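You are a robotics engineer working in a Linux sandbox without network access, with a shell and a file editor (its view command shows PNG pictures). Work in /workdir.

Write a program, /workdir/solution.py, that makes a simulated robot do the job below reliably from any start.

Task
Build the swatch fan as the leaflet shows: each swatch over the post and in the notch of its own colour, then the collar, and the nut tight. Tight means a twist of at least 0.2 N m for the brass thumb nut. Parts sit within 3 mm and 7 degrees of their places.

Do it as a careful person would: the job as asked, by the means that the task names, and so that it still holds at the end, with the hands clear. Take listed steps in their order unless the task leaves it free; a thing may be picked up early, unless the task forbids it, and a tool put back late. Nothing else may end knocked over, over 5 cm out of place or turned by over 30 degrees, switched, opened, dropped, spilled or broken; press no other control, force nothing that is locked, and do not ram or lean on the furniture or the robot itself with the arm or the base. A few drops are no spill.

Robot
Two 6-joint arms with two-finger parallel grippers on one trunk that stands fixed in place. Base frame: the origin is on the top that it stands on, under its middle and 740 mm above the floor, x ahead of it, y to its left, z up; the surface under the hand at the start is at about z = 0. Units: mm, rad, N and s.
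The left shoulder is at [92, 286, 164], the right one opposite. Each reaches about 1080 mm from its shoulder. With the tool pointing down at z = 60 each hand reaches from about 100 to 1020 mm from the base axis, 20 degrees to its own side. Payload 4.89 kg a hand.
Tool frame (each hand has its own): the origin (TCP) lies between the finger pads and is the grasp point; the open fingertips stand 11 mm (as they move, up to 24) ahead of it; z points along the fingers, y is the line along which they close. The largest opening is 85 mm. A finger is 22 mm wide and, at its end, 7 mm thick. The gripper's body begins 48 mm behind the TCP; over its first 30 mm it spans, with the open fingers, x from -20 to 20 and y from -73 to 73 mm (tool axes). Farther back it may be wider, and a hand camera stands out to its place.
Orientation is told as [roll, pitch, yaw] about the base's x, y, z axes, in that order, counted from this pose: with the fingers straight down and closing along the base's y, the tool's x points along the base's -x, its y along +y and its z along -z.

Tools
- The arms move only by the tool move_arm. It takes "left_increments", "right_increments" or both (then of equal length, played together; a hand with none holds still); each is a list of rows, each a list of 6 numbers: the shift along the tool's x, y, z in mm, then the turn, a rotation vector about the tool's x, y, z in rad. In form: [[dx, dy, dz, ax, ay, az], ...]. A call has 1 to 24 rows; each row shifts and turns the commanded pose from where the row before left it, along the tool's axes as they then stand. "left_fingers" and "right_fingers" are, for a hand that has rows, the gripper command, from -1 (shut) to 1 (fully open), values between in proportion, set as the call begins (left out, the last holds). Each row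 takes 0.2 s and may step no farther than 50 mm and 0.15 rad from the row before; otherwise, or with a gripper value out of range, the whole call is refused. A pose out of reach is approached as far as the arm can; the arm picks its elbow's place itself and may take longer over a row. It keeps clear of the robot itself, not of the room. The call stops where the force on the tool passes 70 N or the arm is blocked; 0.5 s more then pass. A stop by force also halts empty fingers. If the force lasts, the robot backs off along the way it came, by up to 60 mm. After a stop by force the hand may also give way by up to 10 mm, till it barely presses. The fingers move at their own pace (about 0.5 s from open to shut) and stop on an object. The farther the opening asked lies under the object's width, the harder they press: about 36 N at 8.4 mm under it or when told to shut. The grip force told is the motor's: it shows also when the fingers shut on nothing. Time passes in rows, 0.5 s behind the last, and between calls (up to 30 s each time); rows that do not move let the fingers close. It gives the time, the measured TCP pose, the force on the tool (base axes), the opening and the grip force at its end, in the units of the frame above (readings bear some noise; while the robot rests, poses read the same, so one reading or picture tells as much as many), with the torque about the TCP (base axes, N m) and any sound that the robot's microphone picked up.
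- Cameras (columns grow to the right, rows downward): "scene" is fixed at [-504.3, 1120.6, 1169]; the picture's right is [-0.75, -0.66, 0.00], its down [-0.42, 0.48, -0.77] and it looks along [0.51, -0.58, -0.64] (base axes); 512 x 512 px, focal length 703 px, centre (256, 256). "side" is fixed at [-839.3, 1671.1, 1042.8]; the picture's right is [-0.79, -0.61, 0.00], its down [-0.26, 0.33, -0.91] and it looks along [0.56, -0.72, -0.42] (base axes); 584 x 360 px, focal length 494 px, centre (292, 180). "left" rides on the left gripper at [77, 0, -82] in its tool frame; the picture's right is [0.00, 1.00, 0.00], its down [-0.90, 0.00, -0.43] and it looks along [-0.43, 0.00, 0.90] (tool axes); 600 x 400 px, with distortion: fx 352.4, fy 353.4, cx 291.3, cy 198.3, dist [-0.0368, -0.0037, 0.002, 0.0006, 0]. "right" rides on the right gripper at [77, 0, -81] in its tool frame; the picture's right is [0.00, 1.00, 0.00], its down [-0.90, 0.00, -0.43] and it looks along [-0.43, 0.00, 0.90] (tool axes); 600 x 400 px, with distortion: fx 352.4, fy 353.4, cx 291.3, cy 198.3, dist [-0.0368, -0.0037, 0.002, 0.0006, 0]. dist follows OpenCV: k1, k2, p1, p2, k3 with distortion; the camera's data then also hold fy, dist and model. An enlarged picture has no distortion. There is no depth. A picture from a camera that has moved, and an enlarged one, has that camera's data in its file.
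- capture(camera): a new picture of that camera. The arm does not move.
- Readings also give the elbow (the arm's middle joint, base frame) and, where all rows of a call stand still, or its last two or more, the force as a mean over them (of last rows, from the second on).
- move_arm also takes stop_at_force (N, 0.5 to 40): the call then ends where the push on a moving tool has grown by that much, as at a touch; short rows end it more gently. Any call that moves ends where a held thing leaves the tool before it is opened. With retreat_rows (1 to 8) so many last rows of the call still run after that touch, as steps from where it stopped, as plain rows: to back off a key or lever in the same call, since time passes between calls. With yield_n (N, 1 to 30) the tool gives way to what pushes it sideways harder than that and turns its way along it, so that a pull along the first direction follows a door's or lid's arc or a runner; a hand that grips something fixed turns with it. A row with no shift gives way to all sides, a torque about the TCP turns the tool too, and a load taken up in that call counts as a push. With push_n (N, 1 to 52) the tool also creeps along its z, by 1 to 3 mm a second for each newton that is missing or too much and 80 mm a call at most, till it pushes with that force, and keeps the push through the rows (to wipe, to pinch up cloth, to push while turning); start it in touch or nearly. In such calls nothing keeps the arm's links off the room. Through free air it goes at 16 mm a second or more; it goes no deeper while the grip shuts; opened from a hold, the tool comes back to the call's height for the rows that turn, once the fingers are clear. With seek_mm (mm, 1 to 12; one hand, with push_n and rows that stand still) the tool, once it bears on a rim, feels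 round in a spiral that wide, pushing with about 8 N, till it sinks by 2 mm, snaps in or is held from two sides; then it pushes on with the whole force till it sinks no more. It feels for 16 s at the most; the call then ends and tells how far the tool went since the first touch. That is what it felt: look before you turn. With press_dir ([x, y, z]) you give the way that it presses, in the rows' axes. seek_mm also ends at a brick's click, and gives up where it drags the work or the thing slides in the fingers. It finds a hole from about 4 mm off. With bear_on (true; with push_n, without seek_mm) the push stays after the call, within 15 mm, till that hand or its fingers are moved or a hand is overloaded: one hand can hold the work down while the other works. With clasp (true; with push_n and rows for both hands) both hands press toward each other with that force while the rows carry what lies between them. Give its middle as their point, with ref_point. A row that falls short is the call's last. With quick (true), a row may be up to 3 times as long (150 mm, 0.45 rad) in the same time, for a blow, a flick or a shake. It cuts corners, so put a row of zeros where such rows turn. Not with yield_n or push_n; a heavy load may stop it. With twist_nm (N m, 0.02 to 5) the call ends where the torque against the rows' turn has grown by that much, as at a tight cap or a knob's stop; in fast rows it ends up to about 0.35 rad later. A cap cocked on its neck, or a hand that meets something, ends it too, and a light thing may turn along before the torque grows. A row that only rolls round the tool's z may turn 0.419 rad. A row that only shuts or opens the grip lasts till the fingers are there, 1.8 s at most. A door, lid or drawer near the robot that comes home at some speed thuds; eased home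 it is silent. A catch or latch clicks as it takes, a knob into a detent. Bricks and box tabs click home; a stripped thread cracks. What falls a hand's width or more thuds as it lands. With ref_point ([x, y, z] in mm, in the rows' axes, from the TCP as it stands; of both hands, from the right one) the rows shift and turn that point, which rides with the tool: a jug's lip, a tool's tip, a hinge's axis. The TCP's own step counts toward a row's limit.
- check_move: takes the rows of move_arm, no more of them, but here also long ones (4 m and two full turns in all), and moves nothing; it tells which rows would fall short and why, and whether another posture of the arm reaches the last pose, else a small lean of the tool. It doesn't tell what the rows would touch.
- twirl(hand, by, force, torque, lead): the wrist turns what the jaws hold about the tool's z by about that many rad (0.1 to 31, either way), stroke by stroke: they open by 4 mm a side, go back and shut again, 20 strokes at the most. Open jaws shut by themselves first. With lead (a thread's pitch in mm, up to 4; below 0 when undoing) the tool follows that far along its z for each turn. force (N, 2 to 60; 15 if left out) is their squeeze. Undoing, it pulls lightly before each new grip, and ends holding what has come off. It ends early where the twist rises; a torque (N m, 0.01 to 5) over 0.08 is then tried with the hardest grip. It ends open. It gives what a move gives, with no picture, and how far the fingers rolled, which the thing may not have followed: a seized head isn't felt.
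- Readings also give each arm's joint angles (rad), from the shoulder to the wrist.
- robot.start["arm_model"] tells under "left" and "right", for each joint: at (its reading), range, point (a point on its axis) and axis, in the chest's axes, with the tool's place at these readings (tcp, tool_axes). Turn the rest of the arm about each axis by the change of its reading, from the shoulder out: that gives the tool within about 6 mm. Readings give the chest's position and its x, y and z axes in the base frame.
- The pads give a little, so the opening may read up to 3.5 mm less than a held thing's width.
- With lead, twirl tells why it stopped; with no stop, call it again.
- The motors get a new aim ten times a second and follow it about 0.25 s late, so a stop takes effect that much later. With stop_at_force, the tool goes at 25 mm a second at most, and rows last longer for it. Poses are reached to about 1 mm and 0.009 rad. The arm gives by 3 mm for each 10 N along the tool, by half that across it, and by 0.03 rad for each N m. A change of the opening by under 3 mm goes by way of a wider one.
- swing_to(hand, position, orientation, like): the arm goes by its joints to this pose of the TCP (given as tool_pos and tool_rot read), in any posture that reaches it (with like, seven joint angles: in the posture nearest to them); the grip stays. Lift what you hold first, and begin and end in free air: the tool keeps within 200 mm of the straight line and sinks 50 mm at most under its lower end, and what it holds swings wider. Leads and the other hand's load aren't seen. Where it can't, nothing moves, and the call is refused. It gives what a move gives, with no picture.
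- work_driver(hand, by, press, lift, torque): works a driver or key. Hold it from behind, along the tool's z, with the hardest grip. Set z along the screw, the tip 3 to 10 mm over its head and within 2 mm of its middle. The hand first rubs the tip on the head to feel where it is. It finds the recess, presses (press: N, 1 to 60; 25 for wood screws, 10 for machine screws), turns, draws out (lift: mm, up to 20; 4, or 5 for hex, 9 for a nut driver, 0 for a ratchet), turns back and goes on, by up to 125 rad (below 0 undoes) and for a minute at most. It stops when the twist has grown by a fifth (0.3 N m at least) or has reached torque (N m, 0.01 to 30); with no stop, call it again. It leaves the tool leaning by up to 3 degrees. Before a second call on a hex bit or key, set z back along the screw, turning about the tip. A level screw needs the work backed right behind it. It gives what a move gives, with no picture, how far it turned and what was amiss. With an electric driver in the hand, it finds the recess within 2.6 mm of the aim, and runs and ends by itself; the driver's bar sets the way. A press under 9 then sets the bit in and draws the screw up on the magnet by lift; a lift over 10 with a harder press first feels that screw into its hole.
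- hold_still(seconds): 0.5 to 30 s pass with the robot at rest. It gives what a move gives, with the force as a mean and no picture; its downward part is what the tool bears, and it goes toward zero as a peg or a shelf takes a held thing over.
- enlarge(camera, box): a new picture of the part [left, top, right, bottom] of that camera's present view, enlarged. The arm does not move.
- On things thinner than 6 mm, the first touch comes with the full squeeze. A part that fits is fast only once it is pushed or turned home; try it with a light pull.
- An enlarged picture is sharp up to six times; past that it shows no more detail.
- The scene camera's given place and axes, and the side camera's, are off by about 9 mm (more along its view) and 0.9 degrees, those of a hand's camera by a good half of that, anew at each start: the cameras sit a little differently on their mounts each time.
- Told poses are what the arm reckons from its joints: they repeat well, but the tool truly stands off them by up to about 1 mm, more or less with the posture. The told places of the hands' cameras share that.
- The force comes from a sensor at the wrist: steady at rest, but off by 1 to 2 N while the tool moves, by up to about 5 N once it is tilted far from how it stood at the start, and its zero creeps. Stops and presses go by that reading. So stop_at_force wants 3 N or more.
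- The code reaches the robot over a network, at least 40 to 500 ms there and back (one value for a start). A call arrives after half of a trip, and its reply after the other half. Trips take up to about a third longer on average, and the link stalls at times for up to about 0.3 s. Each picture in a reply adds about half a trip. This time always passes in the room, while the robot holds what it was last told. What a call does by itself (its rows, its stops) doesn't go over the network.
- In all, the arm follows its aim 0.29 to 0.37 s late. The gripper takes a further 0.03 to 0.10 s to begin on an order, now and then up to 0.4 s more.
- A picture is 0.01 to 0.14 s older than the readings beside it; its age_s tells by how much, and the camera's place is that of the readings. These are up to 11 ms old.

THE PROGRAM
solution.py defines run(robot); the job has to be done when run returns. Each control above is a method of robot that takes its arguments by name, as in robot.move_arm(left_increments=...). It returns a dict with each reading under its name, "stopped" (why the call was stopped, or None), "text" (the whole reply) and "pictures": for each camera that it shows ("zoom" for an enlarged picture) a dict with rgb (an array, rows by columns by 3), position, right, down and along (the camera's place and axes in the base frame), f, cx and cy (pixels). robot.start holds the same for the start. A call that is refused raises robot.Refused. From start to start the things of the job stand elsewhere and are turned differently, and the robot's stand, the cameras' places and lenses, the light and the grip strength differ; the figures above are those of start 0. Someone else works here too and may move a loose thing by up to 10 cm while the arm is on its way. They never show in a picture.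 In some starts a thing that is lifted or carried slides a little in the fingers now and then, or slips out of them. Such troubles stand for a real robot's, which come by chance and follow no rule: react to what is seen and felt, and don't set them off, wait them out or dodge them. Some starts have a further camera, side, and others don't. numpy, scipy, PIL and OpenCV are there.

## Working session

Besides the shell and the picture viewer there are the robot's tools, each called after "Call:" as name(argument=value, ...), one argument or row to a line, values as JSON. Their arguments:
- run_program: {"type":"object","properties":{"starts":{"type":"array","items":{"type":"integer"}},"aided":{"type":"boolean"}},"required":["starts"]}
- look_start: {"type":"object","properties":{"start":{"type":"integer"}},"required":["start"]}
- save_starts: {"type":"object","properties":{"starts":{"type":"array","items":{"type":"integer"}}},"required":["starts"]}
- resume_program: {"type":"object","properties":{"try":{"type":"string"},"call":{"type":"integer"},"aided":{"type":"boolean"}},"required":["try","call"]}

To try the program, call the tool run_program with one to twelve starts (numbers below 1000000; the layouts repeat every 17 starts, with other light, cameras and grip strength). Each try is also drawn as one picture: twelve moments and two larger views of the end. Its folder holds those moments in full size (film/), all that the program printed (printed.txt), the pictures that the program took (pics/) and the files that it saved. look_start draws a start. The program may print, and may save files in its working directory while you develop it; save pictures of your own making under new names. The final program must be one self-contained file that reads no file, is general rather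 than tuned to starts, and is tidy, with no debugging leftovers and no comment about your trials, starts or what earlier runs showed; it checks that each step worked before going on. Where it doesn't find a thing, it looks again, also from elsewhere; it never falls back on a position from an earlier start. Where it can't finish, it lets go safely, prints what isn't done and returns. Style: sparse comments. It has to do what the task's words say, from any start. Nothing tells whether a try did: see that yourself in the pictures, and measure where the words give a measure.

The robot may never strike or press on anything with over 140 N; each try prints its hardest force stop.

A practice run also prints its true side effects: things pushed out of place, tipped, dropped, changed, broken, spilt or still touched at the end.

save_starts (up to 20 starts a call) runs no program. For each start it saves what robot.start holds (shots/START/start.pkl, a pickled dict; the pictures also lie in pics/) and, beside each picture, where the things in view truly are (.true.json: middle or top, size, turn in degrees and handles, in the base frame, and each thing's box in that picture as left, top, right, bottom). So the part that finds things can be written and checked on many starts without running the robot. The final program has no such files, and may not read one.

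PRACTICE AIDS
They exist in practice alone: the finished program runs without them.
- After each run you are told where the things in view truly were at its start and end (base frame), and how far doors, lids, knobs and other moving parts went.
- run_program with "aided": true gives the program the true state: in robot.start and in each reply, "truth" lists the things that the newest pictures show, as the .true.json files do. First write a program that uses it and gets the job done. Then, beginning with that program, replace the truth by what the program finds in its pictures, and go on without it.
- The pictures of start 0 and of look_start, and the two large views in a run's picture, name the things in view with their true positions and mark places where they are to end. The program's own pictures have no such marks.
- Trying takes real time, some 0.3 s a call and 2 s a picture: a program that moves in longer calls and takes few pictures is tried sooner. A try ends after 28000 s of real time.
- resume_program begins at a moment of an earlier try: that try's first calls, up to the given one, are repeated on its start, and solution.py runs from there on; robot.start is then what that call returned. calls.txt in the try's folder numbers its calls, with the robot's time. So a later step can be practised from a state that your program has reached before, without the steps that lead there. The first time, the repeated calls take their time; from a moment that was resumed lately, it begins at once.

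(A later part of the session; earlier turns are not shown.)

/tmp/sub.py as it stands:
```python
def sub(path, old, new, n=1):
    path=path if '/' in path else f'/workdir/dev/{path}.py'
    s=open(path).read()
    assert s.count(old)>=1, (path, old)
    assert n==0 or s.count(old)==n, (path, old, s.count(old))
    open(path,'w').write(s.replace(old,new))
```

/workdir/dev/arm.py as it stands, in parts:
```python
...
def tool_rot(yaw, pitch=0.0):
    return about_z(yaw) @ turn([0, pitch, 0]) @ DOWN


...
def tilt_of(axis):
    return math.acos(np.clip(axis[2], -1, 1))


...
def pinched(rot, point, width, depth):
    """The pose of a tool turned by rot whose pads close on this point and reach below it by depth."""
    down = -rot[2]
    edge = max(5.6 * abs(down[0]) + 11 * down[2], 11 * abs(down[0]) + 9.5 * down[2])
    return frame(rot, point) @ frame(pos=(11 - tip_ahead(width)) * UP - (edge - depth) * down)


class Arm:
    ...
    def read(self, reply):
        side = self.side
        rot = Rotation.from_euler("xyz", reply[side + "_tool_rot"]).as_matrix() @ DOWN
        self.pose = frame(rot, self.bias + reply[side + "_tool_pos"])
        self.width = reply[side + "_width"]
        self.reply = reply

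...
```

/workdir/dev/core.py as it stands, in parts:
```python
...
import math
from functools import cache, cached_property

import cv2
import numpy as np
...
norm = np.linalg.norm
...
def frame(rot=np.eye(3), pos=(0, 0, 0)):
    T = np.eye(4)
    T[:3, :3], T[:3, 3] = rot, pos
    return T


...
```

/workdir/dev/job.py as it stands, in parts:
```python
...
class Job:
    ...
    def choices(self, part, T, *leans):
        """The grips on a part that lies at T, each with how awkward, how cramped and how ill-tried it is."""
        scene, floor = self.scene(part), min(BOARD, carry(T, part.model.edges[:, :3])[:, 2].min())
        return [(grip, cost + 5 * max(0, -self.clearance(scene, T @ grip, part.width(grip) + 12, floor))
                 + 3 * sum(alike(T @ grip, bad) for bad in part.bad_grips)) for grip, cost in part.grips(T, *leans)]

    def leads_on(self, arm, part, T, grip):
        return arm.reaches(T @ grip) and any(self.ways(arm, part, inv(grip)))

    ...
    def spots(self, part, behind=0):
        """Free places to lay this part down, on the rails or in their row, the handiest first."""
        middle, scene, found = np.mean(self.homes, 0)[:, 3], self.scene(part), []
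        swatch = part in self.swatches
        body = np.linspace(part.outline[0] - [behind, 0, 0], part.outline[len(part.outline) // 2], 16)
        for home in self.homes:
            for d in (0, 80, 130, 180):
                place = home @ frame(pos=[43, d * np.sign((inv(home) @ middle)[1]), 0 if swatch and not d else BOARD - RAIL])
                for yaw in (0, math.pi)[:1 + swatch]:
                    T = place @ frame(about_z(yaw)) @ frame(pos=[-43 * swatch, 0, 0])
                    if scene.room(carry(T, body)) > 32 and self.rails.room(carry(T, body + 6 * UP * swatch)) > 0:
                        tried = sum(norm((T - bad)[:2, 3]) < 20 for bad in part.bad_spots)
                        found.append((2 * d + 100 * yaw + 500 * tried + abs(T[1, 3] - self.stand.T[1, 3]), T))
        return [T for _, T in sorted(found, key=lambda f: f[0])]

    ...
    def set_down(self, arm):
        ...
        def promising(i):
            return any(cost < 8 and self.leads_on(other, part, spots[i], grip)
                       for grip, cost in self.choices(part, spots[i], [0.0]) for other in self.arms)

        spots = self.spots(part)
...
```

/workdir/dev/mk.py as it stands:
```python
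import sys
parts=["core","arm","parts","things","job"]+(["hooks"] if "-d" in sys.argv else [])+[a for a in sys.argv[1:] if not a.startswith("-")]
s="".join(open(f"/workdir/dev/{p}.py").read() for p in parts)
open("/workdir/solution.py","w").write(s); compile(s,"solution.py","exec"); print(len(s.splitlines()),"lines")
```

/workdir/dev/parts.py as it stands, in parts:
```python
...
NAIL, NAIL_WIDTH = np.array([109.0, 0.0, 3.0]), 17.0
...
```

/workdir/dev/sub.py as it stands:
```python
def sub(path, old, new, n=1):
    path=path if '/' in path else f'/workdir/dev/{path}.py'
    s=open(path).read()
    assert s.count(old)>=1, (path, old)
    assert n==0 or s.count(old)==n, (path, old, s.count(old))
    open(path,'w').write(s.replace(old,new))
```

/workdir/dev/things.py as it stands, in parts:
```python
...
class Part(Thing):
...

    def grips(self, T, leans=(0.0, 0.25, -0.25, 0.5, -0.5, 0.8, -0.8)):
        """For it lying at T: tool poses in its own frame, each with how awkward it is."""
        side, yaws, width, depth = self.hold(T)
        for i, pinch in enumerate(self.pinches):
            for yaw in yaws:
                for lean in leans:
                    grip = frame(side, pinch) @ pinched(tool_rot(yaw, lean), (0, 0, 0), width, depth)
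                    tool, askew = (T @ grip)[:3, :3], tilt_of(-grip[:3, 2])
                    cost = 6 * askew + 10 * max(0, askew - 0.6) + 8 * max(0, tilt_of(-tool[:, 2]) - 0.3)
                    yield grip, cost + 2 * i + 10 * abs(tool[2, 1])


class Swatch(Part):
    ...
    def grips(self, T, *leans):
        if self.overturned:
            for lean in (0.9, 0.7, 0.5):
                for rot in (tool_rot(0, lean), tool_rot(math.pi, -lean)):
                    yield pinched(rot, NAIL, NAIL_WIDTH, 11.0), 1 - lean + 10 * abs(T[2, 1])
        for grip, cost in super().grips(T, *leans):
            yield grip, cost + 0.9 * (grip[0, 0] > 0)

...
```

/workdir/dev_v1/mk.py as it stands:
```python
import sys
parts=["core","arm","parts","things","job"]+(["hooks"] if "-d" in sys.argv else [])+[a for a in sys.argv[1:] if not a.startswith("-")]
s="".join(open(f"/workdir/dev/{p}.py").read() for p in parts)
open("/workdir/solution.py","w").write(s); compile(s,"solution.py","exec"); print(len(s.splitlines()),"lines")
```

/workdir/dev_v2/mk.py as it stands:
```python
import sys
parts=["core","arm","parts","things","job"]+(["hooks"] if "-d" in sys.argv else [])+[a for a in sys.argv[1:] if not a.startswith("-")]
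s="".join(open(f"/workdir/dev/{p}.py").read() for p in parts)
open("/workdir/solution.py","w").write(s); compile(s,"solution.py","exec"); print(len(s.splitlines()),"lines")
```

```bash
cd /workdir; grep -v "left \[\[" runs/037_start12/printed.txt | cut -c1-330 | head -24
```

```text
[186 0s] right [[299.0, -288.0, 215.0, 0.3, 1.9], [341.0, -288.0, 215.0, 0.3, 1.8], [371.0, -340.0, 224.0, 0.2, 1.4], [401.0, -391.0, 233.0, 0.2, 0.9], [431.0, -442.0, 241.0, 0.1, 0.5], [461.0, -494.0, 250.0, 0.0, 0.0], [473.0, -494.0, 250.0, 0.0, 0.0], [473.0, -494.0, 250.0, 0.0, 0.0]] oooooooo
[190 230s] check left hand would fall short: row 5, 6, 7, 8 (row 5: the arm would meet the other arm; short by 54.0 mm and 0.209 rad; no clear posture reaches the last pose from here; it does with the tool turned by [-0.227, -0.384, -0.297] rad about the base axes)
[191 230s] check left hand would fall short: row 5, 6, 7, 8 (row 5: the arm would meet the other arm; short by 44.0 mm and 0.175 rad; no clear posture reaches the last pose from here; it does with the tool turned by [-0.401, -0.017, -0.349] rad about the base axes)
[192 230s] check left hand would fall short: row 5, 6, 7, 8 (row 5: the arm would meet the other arm; short by 30.0 mm and 0.122 rad; no clear posture reaches the last pose from here; it does with the tool turned by [-0.157, 0.175, -0.087] rad about the base axes)
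[193 230s] check left hand would fall short: row 5, 6, 7, 8 (row 5: the arm would meet the other arm; short by 43.0 mm and 0.035 rad; no clear posture reaches the last pose from here; it does with the tool turned by [-0.401, -0.017, -0.349] rad about the base axes)
[194 230s] check left hand would fall short: row 5, 6, 7, 8 (row 5: the arm would meet the other arm; short by 28.0 mm and 0.017 rad; no clear posture reaches the last pose from here; it does with the tool turned by [-0.157, 0.175, -0.087] rad about the base axes)
[194 230s] right [[473.0, -494.0, 250.0, 0.0, 0.0], [461.0, -494.0, 250.0, 0.0, 0.0], [461.0, -468.0, 250.0, 0.0, 0.0], [461.0, -442.0, 250.0, 0.0, 0.0], [461.0, -415.0, 250.0, 0.0, 0.0], [461.0, -389.0, 250.0, 0.0, 0.0], [479.0, -389.0, 250.0, 0.0, 0.0], [479.0, -389.0, 250.0, 0.0, 0.0]] oooooooo
[197 233s] check left hand would fall short: row 5, 6, 7, 8 (row 5: the arm would meet the other arm; short by 57.0 mm and 0.209 rad; no clear posture reaches the last pose from here; it does with the tool turned by [-0.227, -0.384, -0.297] rad about the base axes)
[198 233s] check left hand would fall short: row 5, 6, 7, 8 (row 5: the arm would meet the other arm; short by 39.0 mm and 0.157 rad; no clear posture reaches the last pose from here; it does with the tool turned by [-0.192, 0.0, -0.175] rad about the base axes)
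[199 233s] check left hand would fall short: row 5, 6, 7, 8 (row 5: the arm would meet the other arm; short by 18.0 mm and 0.07 rad; no clear posture reaches the last pose from here; it does with the tool turned by [-0.227, 0.0, -0.122] rad about the base axes)
[200 233s] check left hand would fall short: row 5, 6, 7, 8 (row 5: the arm would meet the other arm; short by 37.0 mm and 0.035 rad; no clear posture reaches the last pose from here; it does with the tool turned by [-0.192, 0.0, -0.175] rad about the base axes)
[201 233s] check left hand would fall short: row 5, 6, 7, 8 (row 5: the arm would meet the other arm; short by 27.0 mm and 0.017 rad; no clear posture reaches the last pose from here; it does with the tool turned by [-0.227, 0.0, -0.122] rad about the base axes)
[201 233s] right [[479.0, -389.0, 250.0, 0.0, 0.0], [461.0, -389.0, 250.0, 0.0, 0.0], [461.0, -364.0, 250.0, 0.0, 0.0], [460.0, -338.0, 250.0, 0.0, 0.0], [459.0, -312.0, 250.0, 0.0, 0.0], [458.0, -287.0, 250.0, 0.0, 0.0], [458.0, -287.0, 250.0, 0.0, 0.0], [458.0, -287.0, 250.0, 0.0, 0.0]] oooooooo
[204 237s] check left hand would fall short: row 5, 6, 7, 8 (row 5: the arm would meet the other arm; short by 48.0 mm and 0.175 rad; no clear posture reaches the last pose from here; it does with the tool turned by [-0.227, -0.384, -0.297] rad about the base axes)
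[205 237s] check left hand would fall short: row 5, 6, 7, 8 (row 5: the arm would meet the other arm; short by 20.0 mm and 0.087 rad; no clear posture reaches the last pose from here; it does with the tool turned by [-0.192, 0.0, -0.175] rad about the base axes)
[206 237s] check left hand would fall short: row 7, 8 (row 7: the arm would meet the other arm; short by 36.0 mm and 0.0 rad; no clear posture reaches the last pose from here; it does with the tool turned by [-0.227, 0.0, -0.122] rad about the base axes)
[207 237s] check left hand would fall short: row 5, 6, 7, 8 (row 5: the arm would meet the other arm; short by 19.0 mm and 0.017 rad; no clear posture reaches the last pose from here; it does with the tool turned by [-0.192, 0.0, -0.175] rad about the base axes)
[208 237s] check left hand would fall short: row 5, 6, 7, 8 (row 5: the arm would meet the other arm; short by 16.0 mm and 0.017 rad; no clear posture reaches the last pose from here; it does with the tool turned by [-0.227, 0.0, -0.122] rad about the base axes)
[209 237s] check left hand would fall short: row 5, 6, 7, 8 (row 5: the arm would meet the other arm; short by 48.0 mm and 0.175 rad; no clear posture reaches the last pose from here; it does with the tool turned by [-0.227, -0.384, -0.297] rad about the base axes)
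[210 237s] check left hand would fall short: row 5, 6, 7, 8 (row 5: the arm would meet the other arm; short by 20.0 mm and 0.087 rad; no clear posture reaches the last pose from here; it does with the tool turned by [-0.192, 0.0, -0.175] rad about the base axes)
[211 237s] check left hand would fall short: row 7, 8 (row 7: the arm would meet the other arm; short by 36.0 mm and 0.0 rad; no clear posture reaches the last pose from here; it does with the tool turned by [-0.227, 0.0, -0.122] rad about the base axes)
[212 237s] check left hand would fall short: row 5, 6, 7, 8 (row 5: the arm would meet the other arm; short by 19.0 mm and 0.017 rad; no clear posture reaches the last pose from here; it does with the tool turned by [-0.192, 0.0, -0.175] rad about the base axes)
[213 237s] check left hand would fall short: row 5, 6, 7, 8 (row 5: the arm would meet the other arm; short by 16.0 mm and 0.017 rad; no clear posture reaches the last pose from here; it does with the tool turned by [-0.227, 0.0, -0.122] rad about the base axes)
[213 237s] right [[458.0, -287.0, 250.0, 0.0, 0.0], [458.0, -287.0, 250.0, 0.0, 0.0], [459.0, -338.0, 250.0, 0.0, 0.0], [460.0, -390.0, 250.0, 0.0, 0.0], [461.0, -442.0, 250.0, 0.0, 0.0], [461.0, -494.0, 250.0, 0.0, 0.0], [473.0, -494.0, 250.0, 0.0, 0.0], [473.0, -494.0, 250.0, 0.0, 0.0]] oooooooo
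```

```bash
cd /workdir; python3 - <<'E'
exec(open('/tmp/sub.py').read())
sub('things','''            for lean in (0.9, 0.7, 0.5):
                for rot in (tool_rot(0, lean), tool_rot(math.pi, -lean)):
                    yield pinched(rot, NAIL, NAIL_WIDTH, 11.0), 1 - lean + 10 * abs(T[2, 1])
''','''            for lean, (depth, cost) in product((0.9, 0.7, 0.5), ((11.0, 1.0), (4.5, 3.0))):
                for rot in (tool_rot(0, lean), tool_rot(math.pi, -lean)):
                    yield pinched(rot, NAIL, NAIL_WIDTH, depth), cost - lean + 10 * abs(T[2, 1])
''')
sub('things','''        for i, pinch in enumerate(self.pinches):
            for yaw in yaws:
                for lean in leans:
                    grip = frame(side, pinch) @ pinched(tool_rot(yaw, lean), (0, 0, 0), width, depth)
                    tool, askew = (T @ grip)[:3, :3], tilt_of(-grip[:3, 2])
                    cost = 6 * askew + 10 * max(0, askew - 0.6) + 8 * max(0, tilt_of(-tool[:, 2]) - 0.3)
                    yield grip, cost + 2 * i + 10 * abs(tool[2, 1])
''','''        for (i, pinch), yaw, lean in product(enumerate(self.pinches), yaws, leans):
            grip = frame(side, pinch) @ pinched(tool_rot(yaw, lean), (0, 0, 0), width, depth)
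            tool, askew = (T @ grip)[:3, :3], tilt_of(-grip[:3, 2])
            cost = 6 * askew + 10 * max(0, askew - 0.6) + 8 * max(0, tilt_of(-tool[:, 2]) - 0.3)
            yield grip, cost + 2 * i + 10 * abs(tool[2, 1])
''')
sub('core','from functools import cache, cached_property\n','from functools import cache, cached_property\nfrom itertools import product\n')
sub('job','''                        tried = sum(norm((T - bad)[:2, 3]) < 20 for bad in part.bad_spots)
                        found.append((2 * d + 100 * yaw + 500 * tried + abs(T[1, 3] - self.stand.T[1, 3]), T))''','''                        found.append((2 * d + 100 * yaw + 500 * part.laid_at(T) + abs(T[1, 3] - self.stand.T[1, 3]), T))''')
sub('job','''            return any(cost < 8 and self.leads_on(other, part, spots[i], grip)
                       for grip, cost in self.choices(part, spots[i], [0.0]) for other in self.arms)
''','''            return not part.laid_at(spots[i]) and any(cost < 8 and self.leads_on(other, part, spots[i], grip)
                                                      for grip, cost in self.choices(part, spots[i], [0.0]) for other in self.arms)
''')
sub('things','''    def grips(self, T, leans=''','''    def laid_at(self, T):
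        return sum(norm((T - spot)[:2, 3]) < 20 for spot in self.bad_spots)

    def grips(self, T, leans=''')
E
python3 dev/mk.py -d x_rescue
```

```text
1717 lines
```

Call:
run_program(
  starts=[12,3],
  aided=true,
)

```text
start 12: the program ran to its end; ended at 510 s after 336 calls; force stops 0; side effects: none; picture: runs/038_start12/film.png
truly, at the start (base frame, mm): swatch stand middle [297.0, 10.0, 40.0], turned 30.0 degrees; red swatch middle [337.0, -214.0, 18.0], turned -88.0 degrees; orange swatch middle [322.0, 226.0, 18.0], turned -88.0 degrees; yellow swatch middle [341.0, -334.0, 18.0], turned -88.0 degrees; green swatch middle [320.0, 286.0, 18.0], turned -88.0 degrees; blue swatch middle [339.0, -274.0, 18.0], turned -88.0 degrees; purple swatch middle [324.0, 166.0, 18.0], turned -88.0 degrees; steel collar middle [154.0, 181.0, 10.0], turned 140.0 degrees; brass thumb nut middle [393.0, -173.0, 13.0], turned -13.0 degrees; swatch fan leaflet middle [593.0, -76.0, 133.0], turned -91.0 degrees; grey work board middle [299.0, -25.0, 8.0], turned -88.0 degrees
truly, at the end (base frame, mm): swatch stand middle [297.0, 10.0, 40.0], turned 30.0 degrees; red swatch middle [300.0, -86.0, 9.0], turned 91.0 degrees; orange swatch middle [322.0, 226.0, 18.0], turned -88.0 degrees; yellow swatch middle [341.0, -334.0, 18.0], turned -88.0 degrees; green swatch middle [320.0, 286.0, 18.0], turned -88.0 degrees; blue swatch middle [339.0, -274.0, 18.0], turned -88.0 degrees; purple swatch middle [324.0, 166.0, 18.0], turned -88.0 degrees; steel collar middle [317.0, -152.0, 10.0], turned 62.0 degrees; brass thumb nut middle [320.0, -217.0, 13.0], turned 166.0 degrees; swatch fan leaflet middle [593.0, -76.0, 133.0], turned -91.0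 degrees; folded purple t-shirt middle [222.0, 758.0, 29.0], turned -89.0 degrees; grey work board middle [299.0, -25.0, 8.0], turned -88.0 degrees; folded purple t-shirt middle [229.0, 761.0, 9.0], turned -91.0 degrees

start 3: the program ran to its end; ended at 516 s after 277 calls; force stops 0; side effects: none; picture: runs/038_start3/film.png
truly, at the start (base frame, mm): swatch stand middle [191.0, -17.0, 39.0], turned 15.0 degrees; red swatch middle [386.0, -161.0, 18.0], turned -92.0 degrees; orange swatch middle [403.0, 279.0, 18.0], turned -92.0 degrees; yellow swatch middle [381.0, -280.0, 18.0], turned -92.0 degrees; green swatch middle [405.0, 339.0, 18.0], turned -92.0 degrees; blue swatch middle [383.0, -220.0, 18.0], turned -92.0 degrees; purple swatch middle [401.0, 219.0, 18.0], turned -92.0 degrees; steel collar middle [496.0, 99.0, 10.0], turned 120.0 degrees; brass thumb nut middle [426.0, -332.0, 13.0], turned -173.0 degrees; swatch fan leaflet middle [645.0, 51.0, 133.0], turned -91.0 degrees; grey work board middle [362.0, 31.0, 8.0], turned -92.0 degrees
truly, at the end (base frame, mm): swatch stand middle [186.0, -16.0, 39.0], turned 12.0 degrees; red swatch middle [140.0, -22.0, 23.0], turned 61.0 degrees; orange swatch middle [403.0, 279.0, 18.0], turned -92.0 degrees; yellow swatch middle [381.0, -280.0, 18.0], turned -92.0 degrees; green swatch middle [405.0, 339.0, 18.0], turned -92.0 degrees; blue swatch middle [383.0, -221.0, 18.0], turned -92.0 degrees; purple swatch middle [401.0, 219.0, 18.0], turned -92.0 degrees; steel collar middle [496.0, 99.0, 10.0], turned 120.0 degrees; brass thumb nut middle [320.0, -35.0, 13.0], turned 145.0 degrees; swatch fan leaflet middle [645.0, 51.0, 133.0], turned -91.0 degrees; grey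 work board middle [362.0, 31.0, 8.0], turned -92.0 degrees
[159] Trying again: the post is no longer where it was.
```

```bash
cd /workdir; for s in 12 3; do cut -c1-200 runs/038_start$s/log.txt | grep -v "   down\|x1 q" | tail -n +6; echo; done
```

```text
[40 66s] #4 match red swatch x2 q=0.95 [ 274.91 -215.36   15.74] [0.55 0.6  1.81] err [-1.09  0.55  0.1 ]  cpu 0.3
[41 66s] plan red swatch right [30.   0.  22.9] [0. 0. 0.] twist -0.23 cpu 0.2
[45 74s] #5 approach red swatch q=0.87 moved [ 0.12  0.14 -0.45] [0.01 0.07 0.02]
[49 82s]    holding 11.9 grip N 25.0
[49 82s] set down red swatch [30.42 -0.51 22.27] [ -0.62 179.97   0.08]
[55 97s]    laid at [ 362.83 -214.43   14.82] [   0.23    0.09 -178.87] cpu 0.2
[62 107s] #7 match red swatch x2 q=0.89 [ 362.86 -215.43   15.98] [   0.72   -0.9  -178.62] err [-1.15  0.14  0.49]  cpu 0.2
[62 107s] TRUTH {'name': 'red swatch', 'centre': [303.0, -217.0, 18.0], 'size': [22.0, 144.0, 6.0], 'yaw': 91.0, 'tilt': 0, 'foot_top_z': [15.0, 22.0]}
[119 130s] plan red swatch right [30.   0.  22.9] [0. 0. 0.] twist 2.92 cpu 1.3
[123 141s] #8 approach red swatch q=0.87 moved [-0.03 -0.24 -0.44] [-0.03  0.13  0.06]
[127 149s]    holding 11.9 grip N 24.4
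[127 149s] set down red swatch [29.16  0.39 23.28] [   0.41 -179.99   -0.2 ]
[132 159s]    laid at [360.34 -84.07   7.26] [   0.37    0.03 -178.96] cpu 0.2
[139 170s] #10 match red swatch x2 q=0.94 [360.23 -84.16   6.41] [   0.86   -0.9  -178.99] err [-0.79  0.79 -0.17]  cpu 0.2
[139 170s] TRUTH {'name': 'red swatch', 'centre': [300.0, -86.0, 9.0], 'size': [22.0, 144.0, 6.0], 'yaw': 91.0, 'tilt': 0, 'foot_top_z': [6.0, 13.0]}
[141 170s] plan red swatch right [119.08   0.    21.02] [ 0.   51.57  0.  ] twist 1.98 cpu 0.4
[145 179s] #11 approach red swatch q=0.95 moved [-0.87  0.06 -0.54] [-0.1   0.21  0.07]
[147 182s]    not arrived right (np.float64(5.813998213366055), np.float64(0.00922257124393492)) stopped in row 3 (right hand): the force on the tool changed by as much as was asked; the commanded pos
[147 182s] SETBACK the fingers met something beside the red swatch
[155 197s] #13 match nut x2 q=0.98 [ 392.5  -172.42    6.96] [0.18 0.35 2.47] err [-0.46  0.56  0.46]  cpu 0.1
[156 197s] plan nut right [-9.04 -0.   -9.29] [165.79   0.   -70.1 ] twist -0.47 cpu 0.1
[159 202s] #14 approach nut q=0.95 moved [-0.02 -0.18  0.39] [-0.11  0.27  0.11]
[163 210s]    holding 24.1 grip N 25.0
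[163 210s] set down nut [ 0.99 -0.25 13.12] [ 70.45   0.14 165.61]
[169 224s]    laid at [ 318.77 -214.65   22.67] [ 43.35  77.23 -47.35] cpu 0.1
[176 235s] #16 match nut x2 q=0.85 [ 318.42 -216.83   18.6 ] [ 49.83  77.68 -39.35] err [-3.13  3.66  0.62]  cpu 0.2
[176 235s] TRUTH {'name': 'brass thumb nut', 'centre': [325.0, -226.0, 18.0], 'size': [26.0, 26.0, 13.0], 'yaw': 32.0, 'tilt': 90, 'foot_top_z': [1.0, 35.0]} tilt seen 90
[188 252s] TRUTH {'name': 'brass thumb nut', 'centre': [325.0, -226.0, 18.0], 'size': [26.0, 26.0, 13.0], 'yaw': 32.0, 'tilt': 90, 'foot_top_z': [1.0, 35.0]}
[189 252s] plan nut right [-15.15   2.    17.54] [ -2.89 -44.1   -7.12] twist -0.75 cpu 0.0
[192 258s] #17 approach nut q=0.85 moved [ 0.11 -0.02 -0.66] [-0.11  0.06 -0.97]
[196 266s]    holding 24.1 grip N 25.0
[196 266s] set down nut [ 1.12 -0.33 23.23] [  -8.44 -135.36    3.42]
[201 278s]    laid at [ 317.22 -134.67   12.6 ] [0.93 7.07 1.11] cpu 0.1
[208 288s] #19 match nut x2 q=0.84 [ 318.46 -134.79    2.96] [0.2  0.01 1.46] err [-0.54  0.19 -3.54]  cpu 0.2
[208 288s] TRUTH {'name': 'brass thumb nut', 'centre': [319.0, -135.0, 13.0], 'size': [26.0, 26.0, 13.0], 'yaw': 16.0, 'tilt': 180, 'foot_top_z': [6.0, 19.0]} tilt seen 0
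[220 307s] TRUTH {'name': 'brass thumb nut', 'centre': [319.0, -135.0, 13.0], 'size': [26.0, 26.0, 13.0], 'yaw': 16.0, 'tilt': 180, 'foot_top_z': [6.0, 19.0]}
[221 307s] plan nut right [  7.83  -4.52 -11.79] [150.62 -40.36  63.68] twist 0.05 cpu 0.1
[224 313s] #20 approach nut q=0.81 moved [-0.32  0.15  0.68] [-0.03  0.19  0.25]
[228 320s]    holding 24.1 grip N 24.9
[228 320s] set down nut [-2.47  0.24 14.85] [  58.84  -15.73 -139.38]
[233 332s]    laid at [ 316.39 -191.3    21.41] [-117.15   65.13 -118.42] cpu 0.1
[241 344s] #22 match nut x2 q=0.86 [ 315.44 -191.11   18.51] [-103.77   67.21 -123.19] err [-0.88  0.74  0.5 ]  cpu 0.2
[241 344s] TRUTH {'name': 'brass thumb nut', 'centre': [322.0, -195.0, 18.0], 'size': [26.0, 26.0, 13.0], 'yaw': -119.0, 'tilt': 90, 'foot_top_z': [1.0, 35.0]} tilt seen 90
[242 344s] plan nut right [12.24 -9.16 17.54] [ 54.45 -18.12 134.23] twist -0.51 cpu 0.0
[246 353s] #23 approach nut q=0.93 moved [ 0.36 -0.23 -0.17] [ 0.08 -0.09 -0.24]
[250 361s]    holding 24.1 grip N 24.5
[250 361s] set down nut [ 1.09  0.4  23.46] [147.23 -48.99 -59.76]
[255 373s]    laid at [ 318.27 -215.43   13.45] [   0.2    -0.25 -178.69] cpu 0.1
[263 385s] #25 match nut x2 q=0.96 [ 319.17 -217.22    6.93] [  -0.21   -0.79 -178.75] err [-0.81 -0.16  0.43]  cpu 0.2
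[263 385s] TRUTH {'name': 'brass thumb nut', 'centre': [320.0, -217.0, 13.0], 'size': [26.0, 26.0, 13.0], 'yaw': 166.0, 'tilt': 0, 'foot_top_z': [6.0, 19.0]} tilt seen 1
[272 403s] #27 match collar x2 q=0.96 [154.3  182.17   5.14] [ 0.68 -0.36  0.01] err [ 0.28  1.13 -0.86]  cpu 0.1
[281 414s] plan collar right [  0.14 -22.28  10.1 ] [ 47.94 -47.64  80.82] twist 0.31 cpu 0.1
[285 424s] #28 approach collar q=0.97 moved [-0.72 -1.14 -0.36] [-0.01 -0.11 -0.  ]
[289 431s]    holding 22.0 grip N 24.5
[289 431s] set down collar [-1.71 -0.08 24.5 ] [ 89.86 -89.72 -53.5 ]
[295 445s]    laid at [ 317.57 -134.86   14.39] [-19.26  18.67 -87.59] cpu 0.1
[308 464s] TRUTH {'name': 'steel collar', 'centre': [331.0, -133.0, 10.0], 'size': [22.0, 22.0, 8.0], 'yaw': 61.0, 'tilt': 0, 'foot_top_z': [6.0, 14.0]}
[314 474s] #30 match collar x2 q=0.93 [ 330.35 -133.03    6.48] [ 0.08 -0.03  0.  ] err [-0.65 -0.04  0.48]  cpu 0.2
[316 474s] plan collar right [ 0.    0.   25.23] [ 0.  0. 30.] twist 0.05 cpu 0.2
[320 483s] #31 approach collar q=0.95 moved [ 0.4   0.5  -0.31] [-0.02  0.07  0.  ]
[324 491s]    holding 21.2 grip N 24.7
[324 491s] set down collar [ 0.47 -0.19 25.44] [-46.45 173.9    0.06]
[329 500s]    laid at [ 316.02 -151.63    6.37] [-0.13 -0.07  1.89] cpu 0.1
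[336 510s] #33 match collar x2 q=0.94 [ 315.89 -151.67    6.36] [ 0.05 -0.11  1.89] err [-1.12  0.33  0.36]  cpu 0.2
[336 510s] TRUTH {'name': 'steel collar', 'centre': [317.0, -152.0, 10.0], 'size': [22.0, 22.0, 8.0], 'yaw': 62.0, 'tilt': 0, 'foot_top_z': [6.0, 14.0]} tilt seen 0

[42 74s] #4 match red swatch x2 q=0.87 [ 324.81 -158.01   15.1 ] [ 0.62  0.66 -2.27] err [-0.21  0.55 -0.62]  cpu 0.2
[61 91s] plan red swatch right [30.   0.  22.9] [0. 0. 0.] twist -0.41 cpu 0.9
[64 97s] #5 approach red swatch q=0.89 moved [0.19 0.17 0.81] [-0.01 -0.06 -0.12]
[68 105s]    holding 12.0 grip N 22.6
[68 105s] set down red swatch [30.55 -0.45 24.04] [ -0.32 179.69  -0.31]
[74 121s]    laid at [ 412.08 -159.55   15.13] [  0.47  -0.5  178.56] cpu 0.3
[81 132s] #7 match red swatch x2 q=0.93 [ 412.22 -160.55   15.52] [ -0.7    0.96 178.61] err [ 0.21 -0.04  0.04]  cpu 0.2
[81 132s] TRUTH {'name': 'red swatch', 'centre': [351.0, -159.0, 18.0], 'size': [22.0, 144.0, 6.0], 'yaw': 89.0, 'tilt': 0, 'foot_top_z': [15.0, 22.0]}
[85 137s] plan red swatch left [119.08   0.    14.52] [ 0.   51.57  0.  ] twist -1.90 cpu 0.6
[90 152s] #8 approach red swatch q=0.91 moved [-1.02 -0.24 -1.2 ] [-0.1   0.17 -0.04]
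[94 161s]    holding 16.8 grip N 21.9
[95 161s] turn over left [ 403.57 -159.44  131.97] [ -0.58 -56.87  -0.91] [ 292.42 -156.81   44.57] [ -0.01 -17.19  -1.08]
[110 199s] #10 match red swatch x2 q=0.87 [ 409.55 -159.62   15.48] [ -1.16  -0.84 178.92] err [0.53 0.5  1.7 ] OVERTURNED cpu 0.2
[110 199s] TRUTH {'name': 'red swatch', 'centre': [348.0, -159.0, 16.0], 'size': [22.0, 144.0, 6.0], 'yaw': -91.0, 'tilt': 179, 'foot_top_z': [12.0, 20.0]}
[110 199s] ===== red swatch
[116 208s] #12 match red swatch x2 q=0.83 [ 409.6  -159.62   15.62] [ -0.97  -2.15 178.95] err [0.58 0.41 1.97] OVERTURNED cpu 0.3
[121 214s] plan red swatch left [117.29   0.    16.19] [ 0.   40.11  0.  ] twist -1.96 cpu 0.8
[125 225s] #13 approach red swatch q=0.91 moved [-0.58  0.17 -0.29] [ 0.11  0.06 -0.06]
[127 229s]    not arrived left (np.float64(1.3417415330054043), np.float64(0.004562762008016878)) stopped in row 7 (left hand): the force on the tool changed by as much as was asked; the commanded pos
[130 235s]    holding 17.2 grip N 21.7
[131 235s] turn over left [ 404.81 -159.22  131.47] [ -1.07 -68.6   -1.05] [ 296.01 -156.64   45.16] [ -0.37 -17.19  -1.12]
[146 274s] #15 match red swatch x2 q=0.83 [ 407.5  -160.28   15.13] [ -0.99  -0.75 178.56] err [ 0.48  0.22 -0.54]  cpu 0.3
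[148 274s] plan red swatch right [30.   0.  22.9] [0. 0. 0.] twist 2.76 cpu 0.1
[151 280s] #16 approach red swatch q=0.94 moved [-0.01 -0.12  0.49] [ 0.11 -0.21  0.05]
[155 288s]    holding 12.0 grip N 21.7
[159 292s] #17 sight red swatch q=0.88 moved [ 0.11 -0.2   0.76] [0.11 0.17 0.29]
[159 292s] #18 sight stand q=0.48 moved [1.83 3.53 0.67] [ 0.01  0.01 -1.75]
[159 292s]    sight stand fit q=0.20 [197.6  -51.2    5.95] [ -2.76  -1.92 102.96]
Trying again: the post is no longer where it was.
[169 307s] #20 match stand x2 q=0.69 [195.44 -52.29   6.07] [ -2.7   -1.9  101.56] err [ 0.42 -0.41  0.53]  cpu 0.6
[174 315s] #21 sight red swatch q=0.84 moved [-0.04 -0.01  0.06] [ 0.07  0.16 -0.04]
[174 315s] #22 sight stand q=0.77 moved [ 0.03 -0.24 -0.11] [-0.01  0.01 -0.05]
[174 315s]    sight stand fit q=0.86 [195.68 -52.23   5.97] [ -2.71  -1.9  101.51]
[189 355s] #24 match red swatch x2 q=0.80 [194.69 -52.1   24.36] [ -5.5   -0.07 151.26] err [ 1.1  -0.82  0.2 ]  cpu 0.2
[189 355s]    inspect stand fit q=0.67 [195.86 -52.59   6.14] [ -2.75  -1.92 101.59]
[189 355s] sits red swatch True [ 0.41 -0.26  0.25] [ 0.17  1.23 -0.27]
[195 367s] #26 match nut x2 q=0.98 [ 426.65 -332.41    6.39] [ 0.22 -0.37 -7.76] err [ 0.61 -0.43 -0.11]  cpu 0.2
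[196 367s] plan nut right [-4.52 -7.83 -9.29] [  68.77 -119.11   29.08] twist 1.59 cpu 0.1
[200 376s] #27 approach nut q=0.95 moved [-0.48  0.15 -1.09] [-0.21 -0.01  0.08]
[204 384s]    holding 24.0 grip N 21.7
[204 384s] set down nut [-1.44 -0.12 12.96] [ 23.55 -41.61 -56.58]
[211 399s]    laid at [ 368.73 -160.36   22.97] [-48.46  88.34 -45.31] cpu 0.1
[218 411s] #29 match nut x2 q=0.87 [ 368.15 -159.24   18.81] [ 8.24 89.67  3.86] err [-3.36  0.44  0.8 ]  cpu 0.2
[218 411s] TRUTH {'name': 'brass thumb nut', 'centre': [378.0, -160.0, 18.0], 'size': [26.0, 26.0, 13.0], 'yaw': 87.0, 'tilt': 90, 'foot_top_z': [1.0, 35.0]} tilt seen 90
[231 432s] TRUTH {'name': 'brass thumb nut', 'centre': [378.0, -160.0, 18.0], 'size': [26.0, 26.0, 13.0], 'yaw': 87.0, 'tilt': 90, 'foot_top_z': [1.0, 35.0]}
[232 432s] plan nut right [-16.51   2.23  14.54] [ -4.12 -61.26  -6.95] twist -0.31 cpu 0.0
[235 439s] #30 approach nut q=0.77 moved [0.4  0.2  0.01] [-0.2  -1.32 -3.86]
[239 447s]    holding 24.0 grip N 21.4
[239 447s] set down nut [ 4.67  0.29 21.95] [  -7.94 -118.67    4.56]
[244 458s]    laid at [370.45 -78.55  11.92] [-2.63 24.04 28.42] cpu 0.1
[251 470s] #32 match nut x2 q=0.80 [370.61 -79.1    2.78] [-0.04 -0.01 -0.49] err [ 0.61 -0.1  -3.72]  cpu 0.1
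[251 470s] TRUTH {'name': 'brass thumb nut', 'centre': [370.0, -79.0, 13.0], 'size': [26.0, 26.0, 13.0], 'yaw': 135.0, 'tilt': 180, 'foot_top_z': [6.0, 19.0]} tilt seen 0
[263 490s] TRUTH {'name': 'brass thumb nut', 'centre': [370.0, -79.0, 13.0], 'size': [26.0, 26.0, 13.0], 'yaw': 135.0, 'tilt': 180, 'foot_top_z': [6.0, 19.0]}
[264 490s] plan nut right [  7.83  -4.52 -11.79] [150.62 -40.36  63.68] twist -0.02 cpu 0.1
[267 496s] #33 approach nut q=0.10 moved [ -3.06 -12.25   0.94] [-0.01  0.   -7.15]
[267 496s] SETBACK the nut is no longer where it was
[277 516s] #35 match collar x2 q=0.91 [496.34  99.46   4.12] [ 0.33 -0.22  0.  ] err [ 0.33  0.44 -1.88]  cpu 0.1
[277 516s] SETBACK no hand gets at the collar
```

```bash
cd /workdir; ls; wc -l dev/*.py; cat dev/mk.py
```

```text
dev
dev_v1
dev_v2
pics
runs
shots
solution.py
start0
   346 dev/arm.py
   149 dev/arm_old.py
    48 dev/base.py
    33 dev/bench.py
    37 dev/bundle.py
   413 dev/core.py
   237 dev/core_old.py
    16 dev/draw.py
    14 dev/exp.py
     7 dev/fit2.py
    33 dev/fit3.py
    13 dev/fit4.py
    30 dev/fit5.py
    30 dev/fitstand.py
   124 dev/hooks.py
   485 dev/job.py
     4 dev/mk.py
    38 dev/mock.py
    27 dev/mock2.py
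    20 dev/off.py
    42 dev/paramfit.py
    77 dev/parts.py
   116 dev/parts_old.py
    19 dev/reg.py
    16 dev/resume.py
     9 dev/sheet.py
     6 dev/sub.py
    23 dev/t_cal.py
   228 dev/things.py
    37 dev/tri.py
    42 dev/x_drop.py
    59 dev/x_insert.py
    27 dev/x_nut.py
    59 dev/x_reach.py
    44 dev/x_rescue.py
    73 dev/x_seq.py
    26 dev/x_survey.py
    11 dev/x_why.py
    40 dev/x_wiggle.py
  3058 total
import sys
parts=["core","arm","parts","things","job"]+(["hooks"] if "-d" in sys.argv else [])+[a for a in sys.argv[1:] if not a.startswith("-")]
s="".join(open(f"/workdir/dev/{p}.py").read() for p in parts)
open("/workdir/solution.py","w").write(s); compile(s,"solution.py","exec"); print(len(s.splitlines()),"lines")
```

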